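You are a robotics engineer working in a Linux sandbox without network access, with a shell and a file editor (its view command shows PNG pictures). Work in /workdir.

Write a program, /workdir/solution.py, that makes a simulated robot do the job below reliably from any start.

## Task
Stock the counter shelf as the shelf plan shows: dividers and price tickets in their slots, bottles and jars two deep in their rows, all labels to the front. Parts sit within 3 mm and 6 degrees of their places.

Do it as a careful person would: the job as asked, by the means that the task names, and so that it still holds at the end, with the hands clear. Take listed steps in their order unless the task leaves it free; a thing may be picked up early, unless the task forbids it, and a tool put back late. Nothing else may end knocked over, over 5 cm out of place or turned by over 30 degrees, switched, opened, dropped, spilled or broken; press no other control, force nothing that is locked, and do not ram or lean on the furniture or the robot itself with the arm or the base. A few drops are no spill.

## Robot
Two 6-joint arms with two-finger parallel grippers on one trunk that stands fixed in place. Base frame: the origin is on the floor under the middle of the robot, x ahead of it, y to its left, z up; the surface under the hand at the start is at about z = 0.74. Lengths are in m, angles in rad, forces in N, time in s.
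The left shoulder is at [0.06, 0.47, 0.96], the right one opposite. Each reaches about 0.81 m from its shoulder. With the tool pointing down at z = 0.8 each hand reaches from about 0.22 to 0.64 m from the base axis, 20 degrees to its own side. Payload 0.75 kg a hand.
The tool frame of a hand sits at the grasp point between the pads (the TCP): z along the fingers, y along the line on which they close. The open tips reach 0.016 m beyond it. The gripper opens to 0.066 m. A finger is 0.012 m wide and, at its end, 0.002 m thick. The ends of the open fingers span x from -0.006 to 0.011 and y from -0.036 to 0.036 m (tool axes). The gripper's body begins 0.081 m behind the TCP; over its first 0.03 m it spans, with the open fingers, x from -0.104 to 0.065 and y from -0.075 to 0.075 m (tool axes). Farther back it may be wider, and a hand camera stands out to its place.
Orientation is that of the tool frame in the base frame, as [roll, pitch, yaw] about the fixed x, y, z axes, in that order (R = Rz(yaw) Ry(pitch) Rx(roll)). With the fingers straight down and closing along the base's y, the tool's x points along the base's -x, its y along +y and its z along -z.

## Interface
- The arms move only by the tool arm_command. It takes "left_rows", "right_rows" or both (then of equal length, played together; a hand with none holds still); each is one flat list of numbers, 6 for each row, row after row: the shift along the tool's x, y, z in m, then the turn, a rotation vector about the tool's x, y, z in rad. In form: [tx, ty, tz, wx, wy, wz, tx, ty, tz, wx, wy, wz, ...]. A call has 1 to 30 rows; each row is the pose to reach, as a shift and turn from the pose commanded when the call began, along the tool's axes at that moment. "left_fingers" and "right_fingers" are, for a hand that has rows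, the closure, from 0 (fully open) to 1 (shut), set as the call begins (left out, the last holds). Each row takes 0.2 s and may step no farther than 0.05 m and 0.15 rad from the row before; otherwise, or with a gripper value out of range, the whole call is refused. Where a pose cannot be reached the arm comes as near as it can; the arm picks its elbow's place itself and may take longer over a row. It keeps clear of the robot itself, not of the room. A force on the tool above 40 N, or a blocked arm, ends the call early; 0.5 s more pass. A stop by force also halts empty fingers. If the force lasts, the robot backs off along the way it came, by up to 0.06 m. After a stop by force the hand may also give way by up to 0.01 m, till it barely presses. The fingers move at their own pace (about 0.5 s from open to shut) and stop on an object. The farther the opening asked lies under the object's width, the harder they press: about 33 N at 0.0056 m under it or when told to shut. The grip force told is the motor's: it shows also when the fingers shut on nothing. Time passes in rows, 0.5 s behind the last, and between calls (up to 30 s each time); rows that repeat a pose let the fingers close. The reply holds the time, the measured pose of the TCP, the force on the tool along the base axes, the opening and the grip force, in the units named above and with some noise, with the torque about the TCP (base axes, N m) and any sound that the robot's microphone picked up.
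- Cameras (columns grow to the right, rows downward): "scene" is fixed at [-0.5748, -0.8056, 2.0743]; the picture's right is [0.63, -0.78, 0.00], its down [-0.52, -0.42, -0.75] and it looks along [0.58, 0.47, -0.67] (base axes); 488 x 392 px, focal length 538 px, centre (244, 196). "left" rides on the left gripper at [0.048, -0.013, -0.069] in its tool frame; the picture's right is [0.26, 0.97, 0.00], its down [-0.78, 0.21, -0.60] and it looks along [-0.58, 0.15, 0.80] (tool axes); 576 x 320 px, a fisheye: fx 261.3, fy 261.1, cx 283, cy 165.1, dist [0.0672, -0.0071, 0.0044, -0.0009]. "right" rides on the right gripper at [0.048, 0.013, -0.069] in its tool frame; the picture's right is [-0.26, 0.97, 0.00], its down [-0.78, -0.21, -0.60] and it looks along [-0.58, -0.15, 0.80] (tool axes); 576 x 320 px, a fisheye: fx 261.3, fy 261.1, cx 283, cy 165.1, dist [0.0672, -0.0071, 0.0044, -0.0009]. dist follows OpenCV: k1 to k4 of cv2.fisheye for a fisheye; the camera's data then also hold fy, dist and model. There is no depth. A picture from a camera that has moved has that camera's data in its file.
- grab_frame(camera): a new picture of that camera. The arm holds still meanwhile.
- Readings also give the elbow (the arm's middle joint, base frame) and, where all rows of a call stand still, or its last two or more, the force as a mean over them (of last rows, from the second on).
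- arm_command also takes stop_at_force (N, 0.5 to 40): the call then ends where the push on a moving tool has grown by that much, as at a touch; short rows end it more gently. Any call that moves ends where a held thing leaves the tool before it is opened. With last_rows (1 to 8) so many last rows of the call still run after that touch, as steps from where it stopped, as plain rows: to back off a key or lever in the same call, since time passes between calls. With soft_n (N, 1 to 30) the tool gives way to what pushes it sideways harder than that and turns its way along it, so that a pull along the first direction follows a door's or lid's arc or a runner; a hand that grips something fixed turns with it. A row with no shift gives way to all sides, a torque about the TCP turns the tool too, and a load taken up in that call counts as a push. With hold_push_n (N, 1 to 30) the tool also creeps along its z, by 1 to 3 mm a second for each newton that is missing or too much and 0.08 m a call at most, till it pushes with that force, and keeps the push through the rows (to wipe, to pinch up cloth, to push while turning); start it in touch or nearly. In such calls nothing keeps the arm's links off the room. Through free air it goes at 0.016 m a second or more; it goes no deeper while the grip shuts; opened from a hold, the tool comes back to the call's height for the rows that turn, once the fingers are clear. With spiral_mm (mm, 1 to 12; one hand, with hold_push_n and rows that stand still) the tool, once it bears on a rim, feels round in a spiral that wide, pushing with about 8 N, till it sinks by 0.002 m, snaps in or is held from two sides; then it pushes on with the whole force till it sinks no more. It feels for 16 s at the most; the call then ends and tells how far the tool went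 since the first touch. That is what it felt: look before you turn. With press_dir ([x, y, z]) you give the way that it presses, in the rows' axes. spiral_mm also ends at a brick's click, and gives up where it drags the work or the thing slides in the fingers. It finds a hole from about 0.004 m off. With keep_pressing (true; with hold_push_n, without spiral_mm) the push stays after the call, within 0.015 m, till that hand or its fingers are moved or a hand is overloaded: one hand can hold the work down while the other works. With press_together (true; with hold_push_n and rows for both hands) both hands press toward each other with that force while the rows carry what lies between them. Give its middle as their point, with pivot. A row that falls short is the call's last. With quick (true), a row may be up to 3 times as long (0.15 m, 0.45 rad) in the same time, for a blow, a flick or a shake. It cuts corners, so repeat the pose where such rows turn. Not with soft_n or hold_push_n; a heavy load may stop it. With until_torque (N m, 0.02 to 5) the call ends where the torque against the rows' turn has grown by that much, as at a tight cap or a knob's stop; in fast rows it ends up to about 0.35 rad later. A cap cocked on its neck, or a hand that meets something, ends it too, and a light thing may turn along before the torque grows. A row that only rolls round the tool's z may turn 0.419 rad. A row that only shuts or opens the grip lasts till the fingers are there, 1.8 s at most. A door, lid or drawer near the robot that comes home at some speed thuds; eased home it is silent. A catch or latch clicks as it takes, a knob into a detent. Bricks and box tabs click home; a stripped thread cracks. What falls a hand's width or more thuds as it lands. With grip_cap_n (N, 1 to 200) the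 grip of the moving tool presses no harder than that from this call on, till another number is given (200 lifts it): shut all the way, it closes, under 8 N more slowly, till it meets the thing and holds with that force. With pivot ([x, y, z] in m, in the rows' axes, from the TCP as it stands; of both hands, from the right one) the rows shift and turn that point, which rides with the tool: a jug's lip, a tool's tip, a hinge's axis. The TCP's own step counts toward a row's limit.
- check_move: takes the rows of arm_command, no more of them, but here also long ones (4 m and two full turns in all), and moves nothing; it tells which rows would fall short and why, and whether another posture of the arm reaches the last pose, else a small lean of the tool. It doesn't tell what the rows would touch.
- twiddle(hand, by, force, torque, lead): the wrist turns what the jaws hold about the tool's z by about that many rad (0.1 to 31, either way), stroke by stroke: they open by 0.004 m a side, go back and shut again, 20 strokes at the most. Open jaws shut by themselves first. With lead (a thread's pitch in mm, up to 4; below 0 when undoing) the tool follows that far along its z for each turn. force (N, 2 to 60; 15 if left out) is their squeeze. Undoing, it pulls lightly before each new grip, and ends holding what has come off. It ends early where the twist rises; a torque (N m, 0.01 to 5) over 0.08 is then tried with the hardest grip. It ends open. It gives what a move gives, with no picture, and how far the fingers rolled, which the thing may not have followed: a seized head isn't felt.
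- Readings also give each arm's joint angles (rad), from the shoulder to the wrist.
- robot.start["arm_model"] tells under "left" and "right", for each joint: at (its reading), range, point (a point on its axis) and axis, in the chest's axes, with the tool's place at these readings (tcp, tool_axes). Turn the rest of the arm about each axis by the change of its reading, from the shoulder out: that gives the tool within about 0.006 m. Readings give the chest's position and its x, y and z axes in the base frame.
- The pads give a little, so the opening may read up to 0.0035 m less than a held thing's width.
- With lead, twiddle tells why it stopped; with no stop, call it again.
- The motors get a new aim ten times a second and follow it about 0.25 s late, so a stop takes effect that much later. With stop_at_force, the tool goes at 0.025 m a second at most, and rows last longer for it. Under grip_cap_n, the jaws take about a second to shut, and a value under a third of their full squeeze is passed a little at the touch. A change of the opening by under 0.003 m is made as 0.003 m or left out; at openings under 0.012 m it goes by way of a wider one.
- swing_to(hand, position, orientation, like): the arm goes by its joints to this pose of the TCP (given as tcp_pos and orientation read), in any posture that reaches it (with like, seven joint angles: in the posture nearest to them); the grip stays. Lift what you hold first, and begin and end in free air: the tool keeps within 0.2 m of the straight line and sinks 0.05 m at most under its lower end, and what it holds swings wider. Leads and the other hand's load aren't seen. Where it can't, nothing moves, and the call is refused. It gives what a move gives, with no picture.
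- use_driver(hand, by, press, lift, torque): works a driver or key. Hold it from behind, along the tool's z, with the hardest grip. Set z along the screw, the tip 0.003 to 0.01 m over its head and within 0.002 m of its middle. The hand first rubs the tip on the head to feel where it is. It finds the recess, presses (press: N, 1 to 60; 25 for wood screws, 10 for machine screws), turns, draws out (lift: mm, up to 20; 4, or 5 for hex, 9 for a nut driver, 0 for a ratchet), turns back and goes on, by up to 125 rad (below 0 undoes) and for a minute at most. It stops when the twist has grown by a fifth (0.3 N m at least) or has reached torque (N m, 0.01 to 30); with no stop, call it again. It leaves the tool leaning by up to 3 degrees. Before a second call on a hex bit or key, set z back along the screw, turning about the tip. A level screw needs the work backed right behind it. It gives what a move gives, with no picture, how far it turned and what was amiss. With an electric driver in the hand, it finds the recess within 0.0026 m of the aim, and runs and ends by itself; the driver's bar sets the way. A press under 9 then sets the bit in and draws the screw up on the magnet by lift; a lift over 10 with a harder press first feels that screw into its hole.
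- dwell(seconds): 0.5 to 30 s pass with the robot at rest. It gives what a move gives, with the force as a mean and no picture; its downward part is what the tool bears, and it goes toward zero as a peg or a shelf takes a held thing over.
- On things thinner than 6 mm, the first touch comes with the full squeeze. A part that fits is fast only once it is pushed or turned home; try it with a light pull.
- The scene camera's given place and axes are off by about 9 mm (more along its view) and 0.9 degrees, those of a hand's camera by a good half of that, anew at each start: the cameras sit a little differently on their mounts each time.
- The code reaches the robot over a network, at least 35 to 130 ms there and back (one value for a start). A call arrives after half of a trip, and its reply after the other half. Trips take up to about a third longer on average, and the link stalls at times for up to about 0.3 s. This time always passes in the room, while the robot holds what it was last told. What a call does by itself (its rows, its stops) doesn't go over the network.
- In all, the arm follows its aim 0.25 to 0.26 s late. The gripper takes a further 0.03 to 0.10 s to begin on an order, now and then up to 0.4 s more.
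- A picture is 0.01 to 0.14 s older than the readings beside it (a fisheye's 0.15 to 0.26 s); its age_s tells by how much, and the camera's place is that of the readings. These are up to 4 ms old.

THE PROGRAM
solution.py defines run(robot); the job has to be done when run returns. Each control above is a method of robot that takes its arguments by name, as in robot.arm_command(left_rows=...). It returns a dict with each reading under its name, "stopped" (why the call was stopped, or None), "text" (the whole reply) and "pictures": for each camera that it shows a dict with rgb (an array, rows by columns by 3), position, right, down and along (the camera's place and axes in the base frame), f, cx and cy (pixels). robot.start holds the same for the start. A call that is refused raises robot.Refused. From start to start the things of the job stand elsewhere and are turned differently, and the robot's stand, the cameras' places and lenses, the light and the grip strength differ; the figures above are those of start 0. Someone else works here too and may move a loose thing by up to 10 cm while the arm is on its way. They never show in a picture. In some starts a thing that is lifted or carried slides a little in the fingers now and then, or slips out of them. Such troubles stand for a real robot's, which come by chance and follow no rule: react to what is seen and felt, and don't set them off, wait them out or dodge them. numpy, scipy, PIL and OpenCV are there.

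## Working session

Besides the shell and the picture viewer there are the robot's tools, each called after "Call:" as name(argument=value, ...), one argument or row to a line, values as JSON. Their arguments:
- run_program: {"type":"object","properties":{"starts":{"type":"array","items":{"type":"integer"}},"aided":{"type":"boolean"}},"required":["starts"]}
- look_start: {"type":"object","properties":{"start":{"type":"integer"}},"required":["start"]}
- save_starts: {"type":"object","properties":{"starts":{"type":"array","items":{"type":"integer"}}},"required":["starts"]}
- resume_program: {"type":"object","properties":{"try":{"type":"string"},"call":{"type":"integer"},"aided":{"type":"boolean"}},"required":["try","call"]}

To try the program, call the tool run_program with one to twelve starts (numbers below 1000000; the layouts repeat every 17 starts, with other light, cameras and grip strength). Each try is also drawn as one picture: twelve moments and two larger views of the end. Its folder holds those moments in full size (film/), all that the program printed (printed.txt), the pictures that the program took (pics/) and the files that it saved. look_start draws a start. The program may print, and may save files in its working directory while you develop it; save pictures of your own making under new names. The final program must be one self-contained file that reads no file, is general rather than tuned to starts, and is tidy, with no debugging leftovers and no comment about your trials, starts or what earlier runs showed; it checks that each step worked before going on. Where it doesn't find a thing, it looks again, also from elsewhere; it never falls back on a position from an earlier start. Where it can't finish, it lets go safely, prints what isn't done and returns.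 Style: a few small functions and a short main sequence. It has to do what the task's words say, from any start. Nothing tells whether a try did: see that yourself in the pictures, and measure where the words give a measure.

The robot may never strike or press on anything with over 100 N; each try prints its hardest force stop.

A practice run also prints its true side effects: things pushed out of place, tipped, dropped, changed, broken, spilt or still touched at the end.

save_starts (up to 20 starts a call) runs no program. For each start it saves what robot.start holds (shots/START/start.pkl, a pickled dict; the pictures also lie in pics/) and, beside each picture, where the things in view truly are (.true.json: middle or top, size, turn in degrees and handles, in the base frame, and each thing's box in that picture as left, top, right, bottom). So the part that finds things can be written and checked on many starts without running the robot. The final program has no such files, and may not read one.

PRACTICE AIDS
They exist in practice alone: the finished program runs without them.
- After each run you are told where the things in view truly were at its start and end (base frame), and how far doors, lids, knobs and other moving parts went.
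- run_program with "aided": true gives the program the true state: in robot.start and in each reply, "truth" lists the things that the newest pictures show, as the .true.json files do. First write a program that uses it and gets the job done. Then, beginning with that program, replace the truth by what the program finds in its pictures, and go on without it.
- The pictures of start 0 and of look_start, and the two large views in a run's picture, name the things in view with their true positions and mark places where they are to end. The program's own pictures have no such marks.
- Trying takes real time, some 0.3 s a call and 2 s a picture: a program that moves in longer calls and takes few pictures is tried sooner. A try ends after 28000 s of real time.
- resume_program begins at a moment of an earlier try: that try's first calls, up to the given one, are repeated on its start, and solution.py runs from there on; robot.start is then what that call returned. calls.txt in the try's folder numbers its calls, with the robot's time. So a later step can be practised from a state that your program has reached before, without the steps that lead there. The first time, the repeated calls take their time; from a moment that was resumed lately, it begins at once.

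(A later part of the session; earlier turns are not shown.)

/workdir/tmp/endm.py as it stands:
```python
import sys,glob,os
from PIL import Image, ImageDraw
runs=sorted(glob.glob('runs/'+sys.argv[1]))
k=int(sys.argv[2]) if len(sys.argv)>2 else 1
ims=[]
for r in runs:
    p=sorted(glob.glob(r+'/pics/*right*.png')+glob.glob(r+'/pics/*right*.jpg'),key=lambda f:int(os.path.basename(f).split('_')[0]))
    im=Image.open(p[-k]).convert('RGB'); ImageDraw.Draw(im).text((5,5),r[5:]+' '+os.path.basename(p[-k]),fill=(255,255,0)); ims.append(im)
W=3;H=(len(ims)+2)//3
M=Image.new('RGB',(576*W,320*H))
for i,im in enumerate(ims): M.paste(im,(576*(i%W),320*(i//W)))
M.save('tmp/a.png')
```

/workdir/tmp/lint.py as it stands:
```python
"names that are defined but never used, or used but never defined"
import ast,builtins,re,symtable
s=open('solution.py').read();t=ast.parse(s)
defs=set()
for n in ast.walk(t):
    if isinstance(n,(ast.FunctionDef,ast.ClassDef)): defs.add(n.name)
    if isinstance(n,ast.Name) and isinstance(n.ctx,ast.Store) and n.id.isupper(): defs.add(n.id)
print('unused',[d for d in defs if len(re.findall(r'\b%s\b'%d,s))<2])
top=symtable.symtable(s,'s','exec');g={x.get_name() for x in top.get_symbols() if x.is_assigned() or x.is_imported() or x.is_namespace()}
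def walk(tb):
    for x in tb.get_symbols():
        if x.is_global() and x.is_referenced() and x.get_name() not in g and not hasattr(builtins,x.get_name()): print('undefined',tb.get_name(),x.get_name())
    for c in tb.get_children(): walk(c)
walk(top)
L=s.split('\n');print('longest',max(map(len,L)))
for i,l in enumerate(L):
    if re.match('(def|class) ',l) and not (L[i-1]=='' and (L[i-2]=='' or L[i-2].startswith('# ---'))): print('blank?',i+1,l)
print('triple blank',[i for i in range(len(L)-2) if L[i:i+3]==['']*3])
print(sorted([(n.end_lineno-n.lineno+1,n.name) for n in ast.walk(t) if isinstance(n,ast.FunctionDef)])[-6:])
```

Call:
run_program(
  starts=[329,330,331,332,333,334,335,336,337,338,339,340],
  aided=false,
)

```text
start 329: the program ran to its end; ended at 1854 s after 769 calls; force stops 0; side effects: none; picture: runs/042_start329/film.png
truly, at the start (base frame, m): shelf divider middle [0.388, 0.37, 0.778], turned -24.0 degrees; shelf divider middle [0.373, 0.335, 0.778], turned -24.0 degrees; shelf divider middle [0.358, 0.3, 0.778], turned -24.0 degrees; shelf divider middle [0.342, 0.265, 0.778], turned -24.0 degrees; herb price ticket middle [0.362, 0.09, 0.772], turned -99.0 degrees; cheese price ticket middle [0.349, 0.008, 0.772], turned -99.0 degrees; coriander price ticket middle [0.336, -0.074, 0.772], turned -99.0 degrees; tandoori price ticket middle [0.322, -0.156, 0.772], turned -99.0 degrees; coriander sauce bottle middle [0.56, 0.379, 0.842], turned -74.0 degrees; coriander sauce bottle middle [0.536, 0.307, 0.842], turned -119.0 degrees; coriander sauce bottle middle [0.632, 0.355, 0.842], turned -159.0 degrees; coriander sauce bottle middle [0.608, 0.282, 0.842], turned -89.0 degrees; herb dip jar middle [0.438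, -0.288, 0.788], turned -133.0 degrees; tandoori dip jar middle [0.419, -0.37, 0.788], turned -88.0 degrees; cheese dip jar middle [0.521, -0.308, 0.788], turned -63.0 degrees; herb dip jar middle [0.502, -0.389, 0.788], turned -98.0 degrees
truly, at the end (base frame, m): shelf divider middle [0.52, -0.095, 0.788], turned -180.0 degrees; shelf divider middle [0.52, -0.015, 0.788], turned -180.0 degrees; shelf divider middle [0.52, 0.065, 0.788], turned -180.0 degrees; shelf divider middle [0.52, 0.145, 0.788], turned -180.0 degrees; herb price ticket middle [0.44, -0.054, 0.794], turned -90.0 degrees; cheese price ticket middle [0.44, -0.135, 0.794], turned -90.0 degrees; coriander price ticket middle [0.44, 0.145, 0.794], turned -90.0 degrees; tandoori price ticket middle [0.44, 0.025, 0.794], turned -90.0 degrees; coriander sauce bottle middle [0.555, 0.184, 0.868], turned -91.0 degrees; coriander sauce bottle middle [0.554, 0.105, 0.868], turned -90.0 degrees; coriander sauce bottle middle [0.484, 0.185, 0.868], turned -90.0 degrees; coriander sauce bottle middle [0.485, 0.105, 0.868], turned -90.0 degrees; herb dip jar middle [0.555, -0.055, 0.814], turned -90.0 degrees; tandoori dip jar middle [0.555, 0.025, 0.814], turned -90.0 degrees; cheese dip jar middle [0.556, -0.135, 0.814], turned -90.0 degrees; herb dip jar middle [0.486, -0.054, 0.814], turned -90.0 degrees

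start 330: the program ran to its end; ended at 2022 s after 869 calls; force stops 0; side effects: none; picture: runs/042_start330/film.png
truly, at the start (base frame, m): shelf divider middle [0.401, 0.286, 0.778], turned 15.0 degrees; shelf divider middle [0.411, 0.249, 0.778], turned 15.0 degrees; shelf divider middle [0.421, 0.212, 0.778], turned 15.0 degrees; shelf divider middle [0.431, 0.176, 0.778], turned 15.0 degrees; herb price ticket middle [0.408, 0.058, 0.772], turned -84.0 degrees; cheese price ticket middle [0.416, -0.024, 0.772], turned -84.0 degrees; coriander price ticket middle [0.425, -0.107, 0.772], turned -84.0 degrees; tandoori price ticket middle [0.434, -0.19, 0.772], turned -84.0 degrees; coriander sauce bottle middle [0.664, 0.286, 0.842], turned -41.0 degrees; coriander sauce bottle middle [0.683, 0.213, 0.842], turned -86.0 degrees; coriander sauce bottle middle [0.738, 0.305, 0.842], turned -126.0 degrees; coriander sauce bottle middle [0.757, 0.232, 0.842], turned -56.0 degrees; herb dip jar middle [0.47, -0.337, 0.788], turned -154.0 degrees; tandoori dip jar middle [0.423, -0.406, 0.788], turned -109.0 degrees; cheese dip jar middle [0.541, -0.384, 0.788], turned -84.0 degrees; herb dip jar middle [0.494, -0.454, 0.788], turned -119.0 degrees
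truly, at the end (base frame, m): shelf divider middle [0.57, 0.045, 0.788], turned -180.0 degrees; shelf divider middle [0.57, -0.034, 0.788], turned -180.0 degrees; shelf divider middle [0.571, -0.115, 0.788], turned -180.0 degrees; shelf divider middle [0.57, -0.195, 0.788], turned -180.0 degrees; herb price ticket middle [0.49, -0.155, 0.794], turned -90.0 degrees; cheese price ticket middle [0.49, -0.235, 0.794], turned -90.0 degrees; coriander price ticket middle [0.49, 0.045, 0.794], turned -90.0 degrees; tandoori price ticket middle [0.49, -0.074, 0.794], turned -90.0 degrees; coriander sauce bottle middle [0.605, 0.005, 0.868], turned -91.0 degrees; coriander sauce bottle middle [0.605, 0.085, 0.868], turned -90.0 degrees; coriander sauce bottle middle [0.534, 0.004, 0.868], turned -90.0 degrees; coriander sauce bottle middle [0.535, 0.084, 0.868], turned -90.0 degrees; herb dip jar middle [0.606, -0.154, 0.814], turned -90.0 degrees; tandoori dip jar middle [0.605, -0.075, 0.814], turned -90.0 degrees; cheese dip jar middle [0.606, -0.234, 0.814], turned -91.0 degrees; herb dip jar middle [0.536, -0.155, 0.814], turned -90.0 degrees
the divider does not go into its slot
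the left arm has stopped: stopped in row 10 (left hand): the held thing left the tool; the commanded pose is now the measured one

start 331: the program ran to its end; ended at 2107 s after 848 calls; force stops 0; side effects: none; picture: runs/042_start331/film.png
truly, at the start (base frame, m): shelf divider middle [0.404, 0.333, 0.778], turned 12.0 degrees; shelf divider middle [0.412, 0.296, 0.778], turned 12.0 degrees; shelf divider middle [0.42, 0.259, 0.778], turned 12.0 degrees; shelf divider middle [0.429, 0.221, 0.778], turned 12.0 degrees; herb price ticket middle [0.38, 0.082, 0.772], turned -91.0 degrees; cheese price ticket middle [0.379, -0.001, 0.772], turned -91.0 degrees; coriander price ticket middle [0.378, -0.084, 0.772], turned -91.0 degrees; tandoori price ticket middle [0.376, -0.167, 0.772], turned -91.0 degrees; coriander sauce bottle middle [0.6, 0.351, 0.842], turned -61.0 degrees; coriander sauce bottle middle [0.592, 0.275, 0.842], turned -106.0 degrees; coriander sauce bottle middle [0.676, 0.342, 0.842], turned -146.0 degrees; coriander sauce bottle middle [0.667, 0.267, 0.842], turned -76.0 degrees; herb dip jar middle [0.406, -0.31, 0.788], turned -139.0 degrees; tandoori dip jar middle [0.379, -0.389, 0.788], turned -94.0 degrees; cheese dip jar middle [0.486, -0.337, 0.788], turned -69.0 degrees; herb dip jar middle [0.459, -0.416, 0.788], turned -104.0 degrees
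truly, at the end (base frame, m): shelf divider middle [0.57, 0.095, 0.788], turned 0.0 degrees; shelf divider middle [0.57, 0.015, 0.788], turned 0.0 degrees; shelf divider middle [0.57, -0.065, 0.788], turned -180.0 degrees; shelf divider middle [0.57, -0.144, 0.788], turned 180.0 degrees; herb price ticket middle [0.49, -0.105, 0.794], turned -90.0 degrees; cheese price ticket middle [0.49, -0.184, 0.794], turned -90.0 degrees; coriander price ticket middle [0.49, 0.095, 0.794], turned -90.0 degrees; tandoori price ticket middle [0.49, -0.024, 0.794], turned -90.0 degrees; coriander sauce bottle middle [0.604, 0.135, 0.868], turned -90.0 degrees; coriander sauce bottle middle [0.606, 0.054, 0.868], turned -88.0 degrees; coriander sauce bottle middle [0.536, 0.134, 0.868], turned -89.0 degrees; coriander sauce bottle middle [0.535, 0.055, 0.868], turned -90.0 degrees; herb dip jar middle [0.604, -0.105, 0.814], turned -90.0 degrees; tandoori dip jar middle [0.605, -0.025, 0.814], turned -90.0 degrees; cheese dip jar middle [0.605, -0.184, 0.814], turned -89.0 degrees; herb dip jar middle [0.536, -0.105, 0.814], turned -91.0 degrees

start 332: the program ran to its end; ended at 1640 s after 687 calls; force stops 0; side effects: none; picture: runs/042_start332/film.png
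truly, at the start (base frame, m): shelf divider middle [0.404, 0.447, 0.778], turned -34.0 degrees; shelf divider middle [0.383, 0.415, 0.778], turned -34.0 degrees; shelf divider middle [0.362, 0.384, 0.778], turned -34.0 degrees; shelf divider middle [0.34, 0.352, 0.778], turned -34.0 degrees; herb price ticket middle [0.313, 0.167, 0.772], turned -81.0 degrees; cheese price ticket middle [0.327, 0.085, 0.772], turned -81.0 degrees; coriander price ticket middle [0.34, 0.003, 0.772], turned -81.0 degrees; tandoori price ticket middle [0.354, -0.079, 0.772], turned -81.0 degrees; coriander sauce bottle middle [0.605, 0.353, 0.842], turned -20.0 degrees; coriander sauce bottle middle [0.649, 0.291, 0.842], turned -65.0 degrees; coriander sauce bottle middle [0.667, 0.397, 0.842], turned -105.0 degrees; coriander sauce bottle middle [0.711, 0.335, 0.842], turned -35.0 degrees; herb dip jar middle [0.385, -0.204, 0.788], turned -143.0 degrees; tandoori dip jar middle [0.352, -0.281, 0.788], turned -98.0 degrees; cheese dip jar middle [0.463, -0.237, 0.788], turned -73.0 degrees; herb dip jar middle [0.431, -0.314, 0.788], turned -108.0 degrees
truly, at the end (base frame, m): shelf divider middle [0.52, -0.045, 0.788], turned 0.0 degrees; shelf divider middle [0.52, 0.035, 0.788], turned -180.0 degrees; shelf divider middle [0.52, 0.115, 0.788], turned -180.0 degrees; shelf divider middle [0.52, 0.195, 0.788], turned -180.0 degrees; herb price ticket middle [0.44, -0.005, 0.794], turned -90.0 degrees; cheese price ticket middle [0.44, -0.085, 0.794], turned -90.0 degrees; coriander price ticket middle [0.44, 0.195, 0.794], turned -90.0 degrees; tandoori price ticket middle [0.44, 0.075, 0.794], turned -90.0 degrees; coriander sauce bottle middle [0.555, 0.155, 0.868],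 turned -92.0 degrees; coriander sauce bottle middle [0.556, 0.236, 0.868], turned -91.0 degrees; coriander sauce bottle middle [0.485, 0.155, 0.868], turned -89.0 degrees; coriander sauce bottle middle [0.485, 0.235, 0.868], turned -90.0 degrees; herb dip jar middle [0.555, -0.005, 0.814], turned -90.0 degrees; tandoori dip jar middle [0.555, 0.075, 0.814], turned -90.0 degrees; cheese dip jar middle [0.555, -0.086, 0.814], turned -90.0 degrees; herb dip jar middle [0.485, -0.005, 0.814], turned -91.0 degrees

start 333: the program ran to its end; ended at 2397 s after 982 calls; force stops 0; side effects: none; picture: runs/042_start333/film.png
truly, at the start (base frame, m): shelf divider middle [0.477, 0.423, 0.778], turned -16.0 degrees; shelf divider middle [0.466, 0.387, 0.778], turned -16.0 degrees; shelf divider middle [0.455, 0.35, 0.778], turned -16.0 degrees; shelf divider middle [0.445, 0.314, 0.778], turned -16.0 degrees; herb price ticket middle [0.444, 0.184, 0.772], turned -87.0 degrees; cheese price ticket middle [0.449, 0.102, 0.772], turned -87.0 degrees; coriander price ticket middle [0.454, 0.019, 0.772], turned -87.0 degrees; tandoori price ticket middle [0.459, -0.064, 0.772], turned -87.0 degrees; coriander sauce bottle middle [0.748, 0.378, 0.842], turned -58.0 degrees; coriander sauce bottle middle [0.744, 0.302, 0.842], turned -103.0 degrees; coriander sauce bottle middle [0.824, 0.374, 0.842], turned -143.0 degrees; coriander sauce bottle middle [0.82, 0.298, 0.842], turned -73.0 degrees; herb dip jar middle [0.486, -0.253, 0.788], turned -127.0 degrees; tandoori dip jar middle [0.476, -0.337, 0.788], turned -82.0 degrees; cheese dip jar middle [0.57, -0.264, 0.788], turned -57.0 degrees; herb dip jar middle [0.56, -0.347, 0.788], turned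 -92.0 degrees
truly, at the end (base frame, m): shelf divider middle [0.62, -0.095, 0.788], turned 180.0 degrees; shelf divider middle [0.62, -0.015, 0.788], turned 180.0 degrees; shelf divider middle [0.62, 0.065, 0.788], turned 0.0 degrees; shelf divider middle [0.62, 0.145, 0.788], turned 180.0 degrees; herb price ticket middle [0.54, -0.055, 0.794], turned -90.0 degrees; cheese price ticket middle [0.54, -0.135, 0.794], turned -90.0 degrees; coriander price ticket middle [0.54, 0.145, 0.794], turned -90.0 degrees; tandoori price ticket middle [0.54, 0.025, 0.794], turned -90.0 degrees; coriander sauce bottle middle [0.656, 0.184, 0.868], turned -90.0 degrees; coriander sauce bottle middle [0.655, 0.105, 0.868], turned -88.0 degrees; coriander sauce bottle middle [0.586, 0.185, 0.868], turned -88.0 degrees; coriander sauce bottle middle [0.585, 0.105, 0.868], turned -90.0 degrees; herb dip jar middle [0.655, -0.054, 0.814], turned -91.0 degrees; tandoori dip jar middle [0.655, 0.024, 0.814], turned -91.0 degrees; cheese dip jar middle [0.656, -0.136, 0.814], turned -89.0 degrees; herb dip jar middle [0.585, -0.055, 0.814], turned -90.0 degrees

start 334: the program ran to its end; ended at 2250 s after 902 calls; force stops 0; side effects: none; picture: runs/042_start334/film.png
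truly, at the start (base frame, m): shelf divider middle [0.54, 0.442, 0.778], turned -1.0 degrees; shelf divider middle [0.54, 0.404, 0.778], turned -1.0 degrees; shelf divider middle [0.54, 0.366, 0.778], turned -1.0 degrees; shelf divider middle [0.539, 0.328, 0.778], turned -1.0 degrees; herb price ticket middle [0.467, 0.182, 0.772], turned -92.0 degrees; cheese price ticket middle [0.463, 0.099, 0.772], turned -92.0 degrees; coriander price ticket middle [0.459, 0.016, 0.772], turned -92.0 degrees; tandoori price ticket middle [0.456, -0.067, 0.772], turned -92.0 degrees; coriander sauce bottle middle [0.711, 0.402, 0.842], turned -76.0 degrees; coriander sauce bottle middle [0.684, 0.331, 0.842], turned -121.0 degrees; coriander sauce bottle middle [0.782, 0.375, 0.842], turned -161.0 degrees; coriander sauce bottle middle [0.755, 0.304, 0.842], turned -91.0 degrees; herb dip jar middle [0.497, -0.273, 0.788], turned -136.0 degrees; tandoori dip jar middle [0.473, -0.353, 0.788], turned -91.0 degrees; cheese dip jar middle [0.578, -0.296, 0.788], turned -66.0 degrees; herb dip jar middle [0.555, -0.377, 0.788], turned -101.0 degrees
truly, at the end (base frame, m): shelf divider middle [0.62, -0.095, 0.788], turned 180.0 degrees; shelf divider middle [0.62, -0.015, 0.788], turned 180.0 degrees; shelf divider middle [0.62, 0.065, 0.788], turned 0.0 degrees; shelf divider middle [0.62, 0.145, 0.788], turned 0.0 degrees; herb price ticket middle [0.54, -0.055, 0.794], turned -90.0 degrees; cheese price ticket middle [0.54, -0.135, 0.794], turned -90.0 degrees; coriander price ticket middle [0.54, 0.145, 0.794], turned -90.0 degrees; tandoori price ticket middle [0.54, 0.025, 0.794], turned -90.0 degrees; coriander sauce bottle middle [0.656, 0.184, 0.868], turned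 -90.0 degrees; coriander sauce bottle middle [0.656, 0.104, 0.868], turned -89.0 degrees; coriander sauce bottle middle [0.585, 0.184, 0.868], turned -88.0 degrees; coriander sauce bottle middle [0.584, 0.105, 0.868], turned -90.0 degrees; herb dip jar middle [0.656, -0.054, 0.814], turned -90.0 degrees; tandoori dip jar middle [0.655, 0.025, 0.814], turned -91.0 degrees; cheese dip jar middle [0.655, -0.135, 0.814], turned -91.0 degrees; herb dip jar middle [0.585, -0.054, 0.814], turned -89.0 degrees
the right arm has stopped: stopped in row 9 (right hand): the held thing left the tool; the commanded pose is now the measured one

start 335: the program ran to its end; ended at 2118 s after 893 calls; force stops 0; side effects: none; picture: runs/042_start335/film.png
truly, at the start (base frame, m): shelf divider middle [0.457, 0.368, 0.778], turned -6.0 degrees; shelf divider middle [0.454, 0.33, 0.778], turned -6.0 degrees; shelf divider middle [0.45, 0.293, 0.778], turned -6.0 degrees; shelf divider middle [0.446, 0.255, 0.778], turned -6.0 degrees; herb price ticket middle [0.385, 0.125, 0.772], turned -97.0 degrees; cheese price ticket middle [0.375, 0.043, 0.772], turned -97.0 degrees; coriander price ticket middle [0.365, -0.039, 0.772], turned -97.0 degrees; tandoori price ticket middle [0.355, -0.122, 0.772], turned -97.0 degrees; coriander sauce bottle middle [0.638, 0.324, 0.842], turned -71.0 degrees; coriander sauce bottle middle [0.617, 0.251, 0.842], turned -116.0 degrees; coriander sauce bottle middle [0.711, 0.303, 0.842], turned -156.0 degrees; coriander sauce bottle middle [0.69, 0.23, 0.842], turned -86.0 degrees; herb dip jar middle [0.421, -0.321, 0.788], turned -142.0 degrees; tandoori dip jar middle [0.389, -0.399, 0.788], turned -97.0 degrees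; cheese dip jar middle [0.5, -0.354, 0.788], turned -72.0 degrees; herb dip jar middle [0.468, -0.432, 0.788], turned -107.0 degrees
truly, at the end (base frame, m): shelf divider middle [0.57, -0.145, 0.788], turned 180.0 degrees; shelf divider middle [0.57, -0.065, 0.788], turned -180.0 degrees; shelf divider middle [0.57, 0.015, 0.788], turned 0.0 degrees; shelf divider middle [0.57, 0.095, 0.788], turned 0.0 degrees; herb price ticket middle [0.49, -0.105, 0.794], turned -90.0 degrees; cheese price ticket middle [0.49, -0.185, 0.794], turned -90.0 degrees; coriander price ticket middle [0.49, 0.095, 0.794], turned -90.0 degrees; tandoori price ticket middle [0.49, -0.025, 0.794], turned -90.0 degrees; coriander sauce bottle middle [0.605, 0.134, 0.868], turned -90.0 degrees; coriander sauce bottle middle [0.607, 0.054, 0.868], turned -90.0 degrees; coriander sauce bottle middle [0.535, 0.134, 0.868], turned -89.0 degrees; coriander sauce bottle middle [0.534, 0.055, 0.868], turned -89.0 degrees; herb dip jar middle [0.605, -0.105, 0.814], turned -90.0 degrees; tandoori dip jar middle [0.606, -0.024, 0.814], turned -91.0 degrees; cheese dip jar middle [0.605, -0.186, 0.814], turned -90.0 degrees; herb dip jar middle [0.536, -0.105, 0.814], turned -90.0 degrees

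start 336: the program ran to its end; ended at 2038 s after 847 calls; force stops 0; side effects: none; picture: runs/042_start336/film.png
truly, at the start (base frame, m): shelf divider middle [0.366, 0.268, 0.778], turned 9.0 degrees; shelf divider middle [0.372, 0.231, 0.778], turned 9.0 degrees; shelf divider middle [0.378, 0.193, 0.778], turned 9.0 degrees; shelf divider middle [0.384, 0.156, 0.778], turned 9.0 degrees; herb price ticket middle [0.309, 0.054, 0.772], turned -92.0 degrees; cheese price ticket middle [0.307, -0.029, 0.772], turned -92.0 degrees; coriander price ticket middle [0.305, -0.112, 0.772], turned -92.0 degrees; tandoori price ticket middle [0.302, -0.195, 0.772], turned -92.0 degrees; coriander sauce bottle middle [0.611, 0.285, 0.842], turned -71.0 degrees; coriander sauce bottle middle [0.59, 0.212, 0.842], turned -116.0 degrees; coriander sauce bottle middle [0.684, 0.264, 0.842], turned -156.0 degrees; coriander sauce bottle middle [0.662, 0.191, 0.842], turned -86.0 degrees; herb dip jar middle [0.466, -0.373, 0.788], turned -141.0 degrees; tandoori dip jar middle [0.436, -0.451, 0.788], turned -96.0 degrees; cheese dip jar middle [0.546, -0.403, 0.788], turned -71.0 degrees; herb dip jar middle [0.516, -0.482, 0.788], turned -106.0 degrees
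truly, at the end (base frame, m): shelf divider middle [0.52, 0.045, 0.788], turned 180.0 degrees; shelf divider middle [0.52, -0.035, 0.788], turned 0.0 degrees; shelf divider middle [0.52, -0.115, 0.788], turned -180.0 degrees; shelf divider middle [0.52, -0.195, 0.788], turned -180.0 degrees; herb price ticket middle [0.44, -0.155, 0.794], turned -90.0 degrees; cheese price ticket middle [0.44, -0.235, 0.794], turned -90.0 degrees; coriander price ticket middle [0.44, 0.045, 0.794], turned -90.0 degrees; tandoori price ticket middle [0.44, -0.075, 0.794], turned -90.0 degrees; coriander sauce bottle middle [0.554, 0.084, 0.868], turned -87.0 degrees; coriander sauce bottle middle [0.555, 0.005, 0.868], turned -91.0 degrees; coriander sauce bottle middle [0.485, 0.085, 0.868], turned -88.0 degrees; coriander sauce bottle middle [0.486, 0.006, 0.868], turned -90.0 degrees; herb dip jar middle [0.555, -0.155, 0.814], turned -91.0 degrees; tandoori dip jar middle [0.556, -0.075, 0.814], turned -91.0 degrees; cheese dip jar middle [0.556, -0.234, 0.814], turned -90.0 degrees; herb dip jar middle [0.486, -0.154, 0.814], turned -90.0 degrees
the right arm has stopped: stopped in row 7 (right hand): the held thing left the tool; the commanded pose is now the measured one

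start 337: the program ran to its end; ended at 2036 s after 828 calls; force stops 0; side effects: none; picture: runs/042_start337/film.png
truly, at the start (base frame, m): shelf divider middle [0.429, 0.357, 0.778], turned -23.0 degrees; shelf divider middle [0.414, 0.322, 0.778], turned -23.0 degrees; shelf divider middle [0.399, 0.287, 0.778], turned -23.0 degrees; shelf divider middle [0.384, 0.252, 0.778], turned -23.0 degrees; herb price ticket middle [0.356, 0.114, 0.772], turned -83.0 degrees; cheese price ticket middle [0.366, 0.031, 0.772], turned -83.0 degrees; coriander price ticket middle [0.376, -0.051, 0.772], turned -83.0 degrees; tandoori price ticket middle [0.386, -0.134, 0.772], turned -83.0 degrees; coriander sauce bottle middle [0.642, 0.346, 0.842], turned -68.0 degrees; coriander sauce bottle middle [0.625, 0.272, 0.842], turned -113.0 degrees; coriander sauce bottle middle [0.716, 0.329, 0.842], turned -153.0 degrees; coriander sauce bottle middle [0.699, 0.255, 0.842], turned -83.0 degrees; herb dip jar middle [0.356, -0.365, 0.788], turned -110.0 degrees; tandoori dip jar middle [0.371, -0.448, 0.788], turned -65.0 degrees; cheese dip jar middle [0.44, -0.35, 0.788], turned -40.0 degrees; herb dip jar middle [0.455, -0.432, 0.788], turned -75.0 degrees
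truly, at the end (base frame, m): shelf divider middle [0.52, -0.145, 0.788], turned -180.0 degrees; shelf divider middle [0.52, -0.065, 0.788], turned 180.0 degrees; shelf divider middle [0.52, 0.015, 0.788], turned 180.0 degrees; shelf divider middle [0.52, 0.095, 0.788], turned -180.0 degrees; herb price ticket middle [0.44, -0.105, 0.794], turned -90.0 degrees; cheese price ticket middle [0.44, -0.185, 0.794], turned -90.0 degrees; coriander price ticket middle [0.44, 0.095, 0.794], turned -90.0 degrees; tandoori price ticket middle [0.44, -0.025, 0.794], turned -90.0 degrees; coriander sauce bottle middle [0.556, 0.135, 0.868], turned -90.0 degrees; coriander sauce bottle middle [0.555, 0.056, 0.868], turned -91.0 degrees; coriander sauce bottle middle [0.486, 0.137, 0.868], turned -89.0 degrees; coriander sauce bottle middle [0.487, 0.055, 0.868], turned -89.0 degrees; herb dip jar middle [0.556, -0.105, 0.814], turned -87.0 degrees; tandoori dip jar middle [0.555, -0.024, 0.814], turned -90.0 degrees; cheese dip jar middle [0.555, -0.184, 0.814], turned -90.0 degrees; herb dip jar middle [0.485, -0.104, 0.814], turned -93.0 degrees

start 338: the program ran to its end; ended at 1680 s after 689 calls; force stops 0; side effects: none; picture: runs/042_start338/film.png
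truly, at the start (base frame, m): shelf divider middle [0.343, 0.463, 0.778], turned 2.0 degrees; shelf divider middle [0.344, 0.425, 0.778], turned 2.0 degrees; shelf divider middle [0.346, 0.387, 0.778], turned 2.0 degrees; shelf divider middle [0.347, 0.349, 0.778], turned 2.0 degrees; herb price ticket middle [0.319, 0.151, 0.772], turned -76.0 degrees; cheese price ticket middle [0.34, 0.071, 0.772], turned -76.0 degrees; coriander price ticket middle [0.361, -0.01, 0.772], turned -76.0 degrees; tandoori price ticket middle [0.381, -0.09, 0.772], turned -76.0 degrees; coriander sauce bottle middle [0.504, 0.432, 0.842], turned -53.0 degrees; coriander sauce bottle middle [0.506, 0.356, 0.842], turned -98.0 degrees; coriander sauce bottle middle [0.58, 0.434, 0.842], turned -138.0 degrees; coriander sauce bottle middle [0.582, 0.358, 0.842], turned -68.0 degrees; herb dip jar middle [0.415, -0.23, 0.788], turned -122.0 degrees; tandoori dip jar middle [0.412, -0.314, 0.788], turned -77.0 degrees; cheese dip jar middle [0.5, -0.233, 0.788], turned -52.0 degrees; herb dip jar middle [0.497, -0.317, 0.788], turned -87.0 degrees
truly, at the end (base frame, m): shelf divider middle [0.52, 0.195, 0.788], turned 0.0 degrees; shelf divider middle [0.52, 0.115, 0.788], turned -180.0 degrees; shelf divider middle [0.52, 0.035, 0.788], turned 0.0 degrees; shelf divider middle [0.52, -0.045, 0.788], turned 180.0 degrees; herb price ticket middle [0.44, -0.005, 0.794], turned -90.0 degrees; cheese price ticket middle [0.44, -0.085, 0.794], turned -90.0 degrees; coriander price ticket middle [0.44, 0.195, 0.794], turned -90.0 degrees; tandoori price ticket middle [0.44, 0.075, 0.794], turned -90.0 degrees; coriander sauce bottle middle [0.556, 0.155, 0.868], turned -90.0 degrees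; coriander sauce bottle middle [0.556, 0.236, 0.868], turned -90.0 degrees; coriander sauce bottle middle [0.484, 0.155, 0.868], turned -90.0 degrees; coriander sauce bottle middle [0.487, 0.236, 0.868], turned -91.0 degrees; herb dip jar middle [0.555, -0.006, 0.814], turned -91.0 degrees; tandoori dip jar middle [0.556, 0.075, 0.814], turned -90.0 degrees; cheese dip jar middle [0.556, -0.086, 0.814], turned -91.0 degrees; herb dip jar middle [0.485, -0.005, 0.814], turned -90.0 degrees

start 339: the program ran to its end; ended at 1788 s after 723 calls; force stops 0; side effects: none; picture: runs/042_start339/film.png
truly, at the start (base frame, m): shelf divider middle [0.346, 0.282, 0.778], turned -3.0 degrees; shelf divider middle [0.344, 0.244, 0.778], turned -3.0 degrees; shelf divider middle [0.343, 0.207, 0.778], turned -3.0 degrees; shelf divider middle [0.341, 0.169, 0.778], turned -3.0 degrees; herb price ticket middle [0.327, 0.082, 0.772], turned -87.0 degrees; cheese price ticket middle [0.332, -0.001, 0.772], turned -87.0 degrees; coriander price ticket middle [0.337, -0.084, 0.772], turned -87.0 degrees; tandoori price ticket middle [0.342, -0.167, 0.772], turned -87.0 degrees; coriander sauce bottle middle [0.5, 0.302, 0.842], turned -50.0 degrees; coriander sauce bottle middle [0.507, 0.226, 0.842], turned -95.0 degrees; coriander sauce bottle middle [0.576, 0.309, 0.842], turned -135.0 degrees; coriander sauce bottle middle [0.582, 0.233, 0.842], turned -65.0 degrees; herb dip jar middle [0.324, -0.418, 0.788], turned -105.0 degrees; tandoori dip jar middle [0.346, -0.499, 0.788], turned -60.0 degrees; cheese dip jar middle [0.406, -0.396, 0.788], turned -35.0 degrees; herb dip jar middle [0.428, -0.477, 0.788], turned -70.0 degrees
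truly, at the end (base frame, m): shelf divider middle [0.52, -0.195, 0.788], turned -180.0 degrees; shelf divider middle [0.52, -0.115, 0.788], turned -180.0 degrees; shelf divider middle [0.52, -0.035, 0.788], turned 0.0 degrees; shelf divider middle [0.52, 0.045, 0.788], turned 180.0 degrees; herb price ticket middle [0.44, -0.155, 0.794], turned -90.0 degrees; cheese price ticket middle [0.44, -0.235, 0.794], turned -90.0 degrees; coriander price ticket middle [0.44, 0.045, 0.794], turned -90.0 degrees; tandoori price ticket middle [0.44, -0.075, 0.794], turned -90.0 degrees; coriander sauce bottle middle [0.557, 0.005, 0.868], turned -90.0 degrees; coriander sauce bottle middle [0.555, 0.086, 0.868], turned -89.0 degrees; coriander sauce bottle middle [0.486, 0.005, 0.868], turned -90.0 degrees; coriander sauce bottle middle [0.485, 0.086, 0.868], turned -89.0 degrees; herb dip jar middle [0.555, -0.155, 0.814], turned -90.0 degrees; tandoori dip jar middle [0.554, -0.074, 0.814], turned -89.0 degrees; cheese dip jar middle [0.555, -0.235, 0.814], turned -90.0 degrees; herb dip jar middle [0.485, -0.156, 0.814], turned -90.0 degrees

start 340: the program ran to its end; ended at 1924 s after 796 calls; force stops 0; side effects: none; picture: runs/042_start340/film.png
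truly, at the start (base frame, m): shelf divider middle [0.411, 0.341, 0.778], turned 13.0 degrees; shelf divider middle [0.42, 0.304, 0.778], turned 13.0 degrees; shelf divider middle [0.429, 0.267, 0.778], turned 13.0 degrees; shelf divider middle [0.437, 0.23, 0.778], turned 13.0 degrees; herb price ticket middle [0.378, 0.078, 0.772], turned -98.0 degrees; cheese price ticket middle [0.366, -0.004, 0.772], turned -98.0 degrees; coriander price ticket middle [0.354, -0.086, 0.772], turned -98.0 degrees; tandoori price ticket middle [0.343, -0.169, 0.772], turned -98.0 degrees; coriander sauce bottle middle [0.618, 0.32, 0.842], turned -69.0 degrees; coriander sauce bottle middle [0.6, 0.247, 0.842], turned -114.0 degrees; coriander sauce bottle middle [0.692, 0.302, 0.842], turned -154.0 degrees; coriander sauce bottle middle [0.673, 0.228, 0.842], turned -84.0 degrees; herb dip jar middle [0.382, -0.296, 0.788], turned -136.0 degrees; tandoori dip jar middle [0.36, -0.377, 0.788], turned -91.0 degrees; cheese dip jar middle [0.464, -0.319, 0.788], turned -66.0 degrees; herb dip jar middle [0.441, -0.4, 0.788], turned -101.0 degrees
truly, at the end (base frame, m): shelf divider middle [0.52, 0.095, 0.788], turned -180.0 degrees; shelf divider middle [0.52, 0.015, 0.788], turned 0.0 degrees; shelf divider middle [0.521, -0.065, 0.788], turned -180.0 degrees; shelf divider middle [0.521, -0.144, 0.788], turned -180.0 degrees; herb price ticket middle [0.44, -0.105, 0.794], turned -90.0 degrees; cheese price ticket middle [0.44, -0.185, 0.794], turned -90.0 degrees; coriander price ticket middle [0.44, 0.095, 0.794], turned -90.0 degrees; tandoori price ticket middle [0.44, -0.025, 0.794], turned -90.0 degrees; coriander sauce bottle middle [0.556, 0.135, 0.868], turned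 -90.0 degrees; coriander sauce bottle middle [0.556, 0.056, 0.868], turned -90.0 degrees; coriander sauce bottle middle [0.484, 0.135, 0.868], turned -87.0 degrees; coriander sauce bottle middle [0.484, 0.054, 0.868], turned -91.0 degrees; herb dip jar middle [0.555, -0.105, 0.814], turned -91.0 degrees; tandoori dip jar middle [0.555, -0.024, 0.814], turned -90.0 degrees; cheese dip jar middle [0.556, -0.184, 0.814], turned -90.0 degrees; herb dip jar middle [0.485, -0.105, 0.814], turned -90.0 degrees
```

```bash
cd /workdir && export OMP_NUM_THREADS=1 OPENBLAS_NUM_THREADS=1; cmp solution.py runs/042_start340/solution.py && echo "solution.py is the tested file"; python3 tmp/lint.py; grep -n "open(\|truth\|pickle\|np.load\|imwrite\|np.save" solution.py; grep -n "^import\|^from\|print(" solution.py
timeout 540 python3 tmp/m8.py 042_start329 '042_start33[0-4]' > tmp/m8a.txt 2>&1 & timeout 540 python3 tmp/m8.py '042_start33[5-9]' 042_start340 > tmp/m8b.txt 2>&1; wait; cat tmp/m8a.txt tmp/m8b.txt | grep -v "h front"; python3 tmp/endm.py '042_start*' 1
```

```text
solution.py is the tested file
unused ['__str__', 'run']
longest 162
triple blank []
[(25, 'calibrate'), (25, 'face'), (25, 'move_container'), (25, 'plan_standing_up'), (28, 'slide_in'), (39, 'plan_container')]
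6:from contextlib import suppress
8:import cv2
9:import numpy as np
10:from scipy.ndimage import gaussian_filter1d
11:from scipy.spatial.transform import Rotation
2017:            print(trouble)
2054:        print(trouble)
2058:            print(f'Not done: {shortfall(scene, kind)} of the {kind.COUNT} {kind.__name__.lower()}s.')
329 41 
   t front (+0.7,+1.4) 1.6 mm n=8  819l:+1°(0.77) 812l:+2°(0.50)
   c front (+0.5,+1.3) 1.4 mm n=8  759l:-1°(0.63) 771r:-0°(0.55)
330 36 
   t front (-0.9,+0.4) 1.0 mm n=4  932r:-0°(0.70) 914r:-0°(0.68) 923l:+1°(0.54)
   c front (-0.1,-0.1) 0.2 mm n=5  932r:-126°(0.58)
331 40 
   t front (-1.1,-1.2) 1.6 mm n=8  864r:+1°(0.73) 903l:+1°(0.71) 897l:-1°(0.70) 906r:+1°(0.66)
   c front (-0.4,+0.9) 1.0 mm n=8  823r:-0°(0.79) 903l:-0°(0.69) 906r:-0°(0.68) 893r:-1°(0.67)
332 39 
   t front (-0.8,-0.0) 0.8 mm n=7  737l:-0°(0.72) 740r:-3°(0.52)
   c front (-0.1,+0.2) 0.2 mm n=8  737l:+1°(0.72)
333 34 
   t front (-0.0,+2.9) 2.9 mm n=5  1042r:+2°(0.73) 1032l:-0°(0.66)
   c front (-0.1,-0.3) 0.3 mm n=7  1046r:-2°(0.63) 996r:-2°(0.59) 1027r:-0°(0.57)
334 34 
   t front (+0.5,-0.6) 0.7 mm n=8  957l:-0°(0.87) 951l:-0°(0.86) 966r:-0°(0.79) 948r:+1°(0.76)
   c front (+0.5,+0.4) 0.7 mm n=8  957l:+1°(0.82) 948r:+1°(0.79) 915r:-127°(0.61) 966r:-129°(0.59)
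335 36 
   t front (-0.3,-0.5) 0.6 mm n=8  852l:-0°(0.82) 939l:-0°(0.81) 949l:-0°(0.80) 904l:-0°(0.80)
   c front (-1.3,-0.2) 1.3 mm n=8  939l:-0°(0.70) 852l:-0°(0.70) 949l:-0°(0.69) 904l:-0°(0.68)
336 37 
   t front (+0.0,-0.1) 0.1 mm n=8  815r:-0°(0.55)
   c front (-0.1,+1.3) 1.4 mm n=8  
337 47 
   t front (-0.6,+1.2) 1.3 mm n=8  877l:-1°(0.84) 832r:+1°(0.78) 884l:-1°(0.73) 868r:-0°(0.71)
   c front (+0.0,+1.0) 1.0 mm n=8  884l:-1°(0.80) 874r:-1°(0.74) 893r:-2°(0.67)
338 40 
   t front (-0.7,-1.1) 1.3 mm n=4  728r:-0°(0.71) 741r:-0°(0.67) 717l:-1°(0.60)
   c front (-0.9,+0.1) 0.9 mm n=6  695r:-2°(0.57) 728r:-3°(0.55)
339 46 
   t front (+0.6,+1.3) 1.5 mm n=8  772l:+1°(0.81) 783r:+1°(0.74) 726r:+1°(0.73) 761r:+1°(0.73)
   c front (-0.4,+0.9) 1.0 mm n=8  753r:-1°(0.83) 775r:-0°(0.77) 761r:-1°(0.69)
340 37 
   t front (+0.0,+0.0) 0.0 mm n=2  841l:+1°(0.57)
   c front (+0.5,-0.1) 0.5 mm n=4  856r:-0°(0.57)
```

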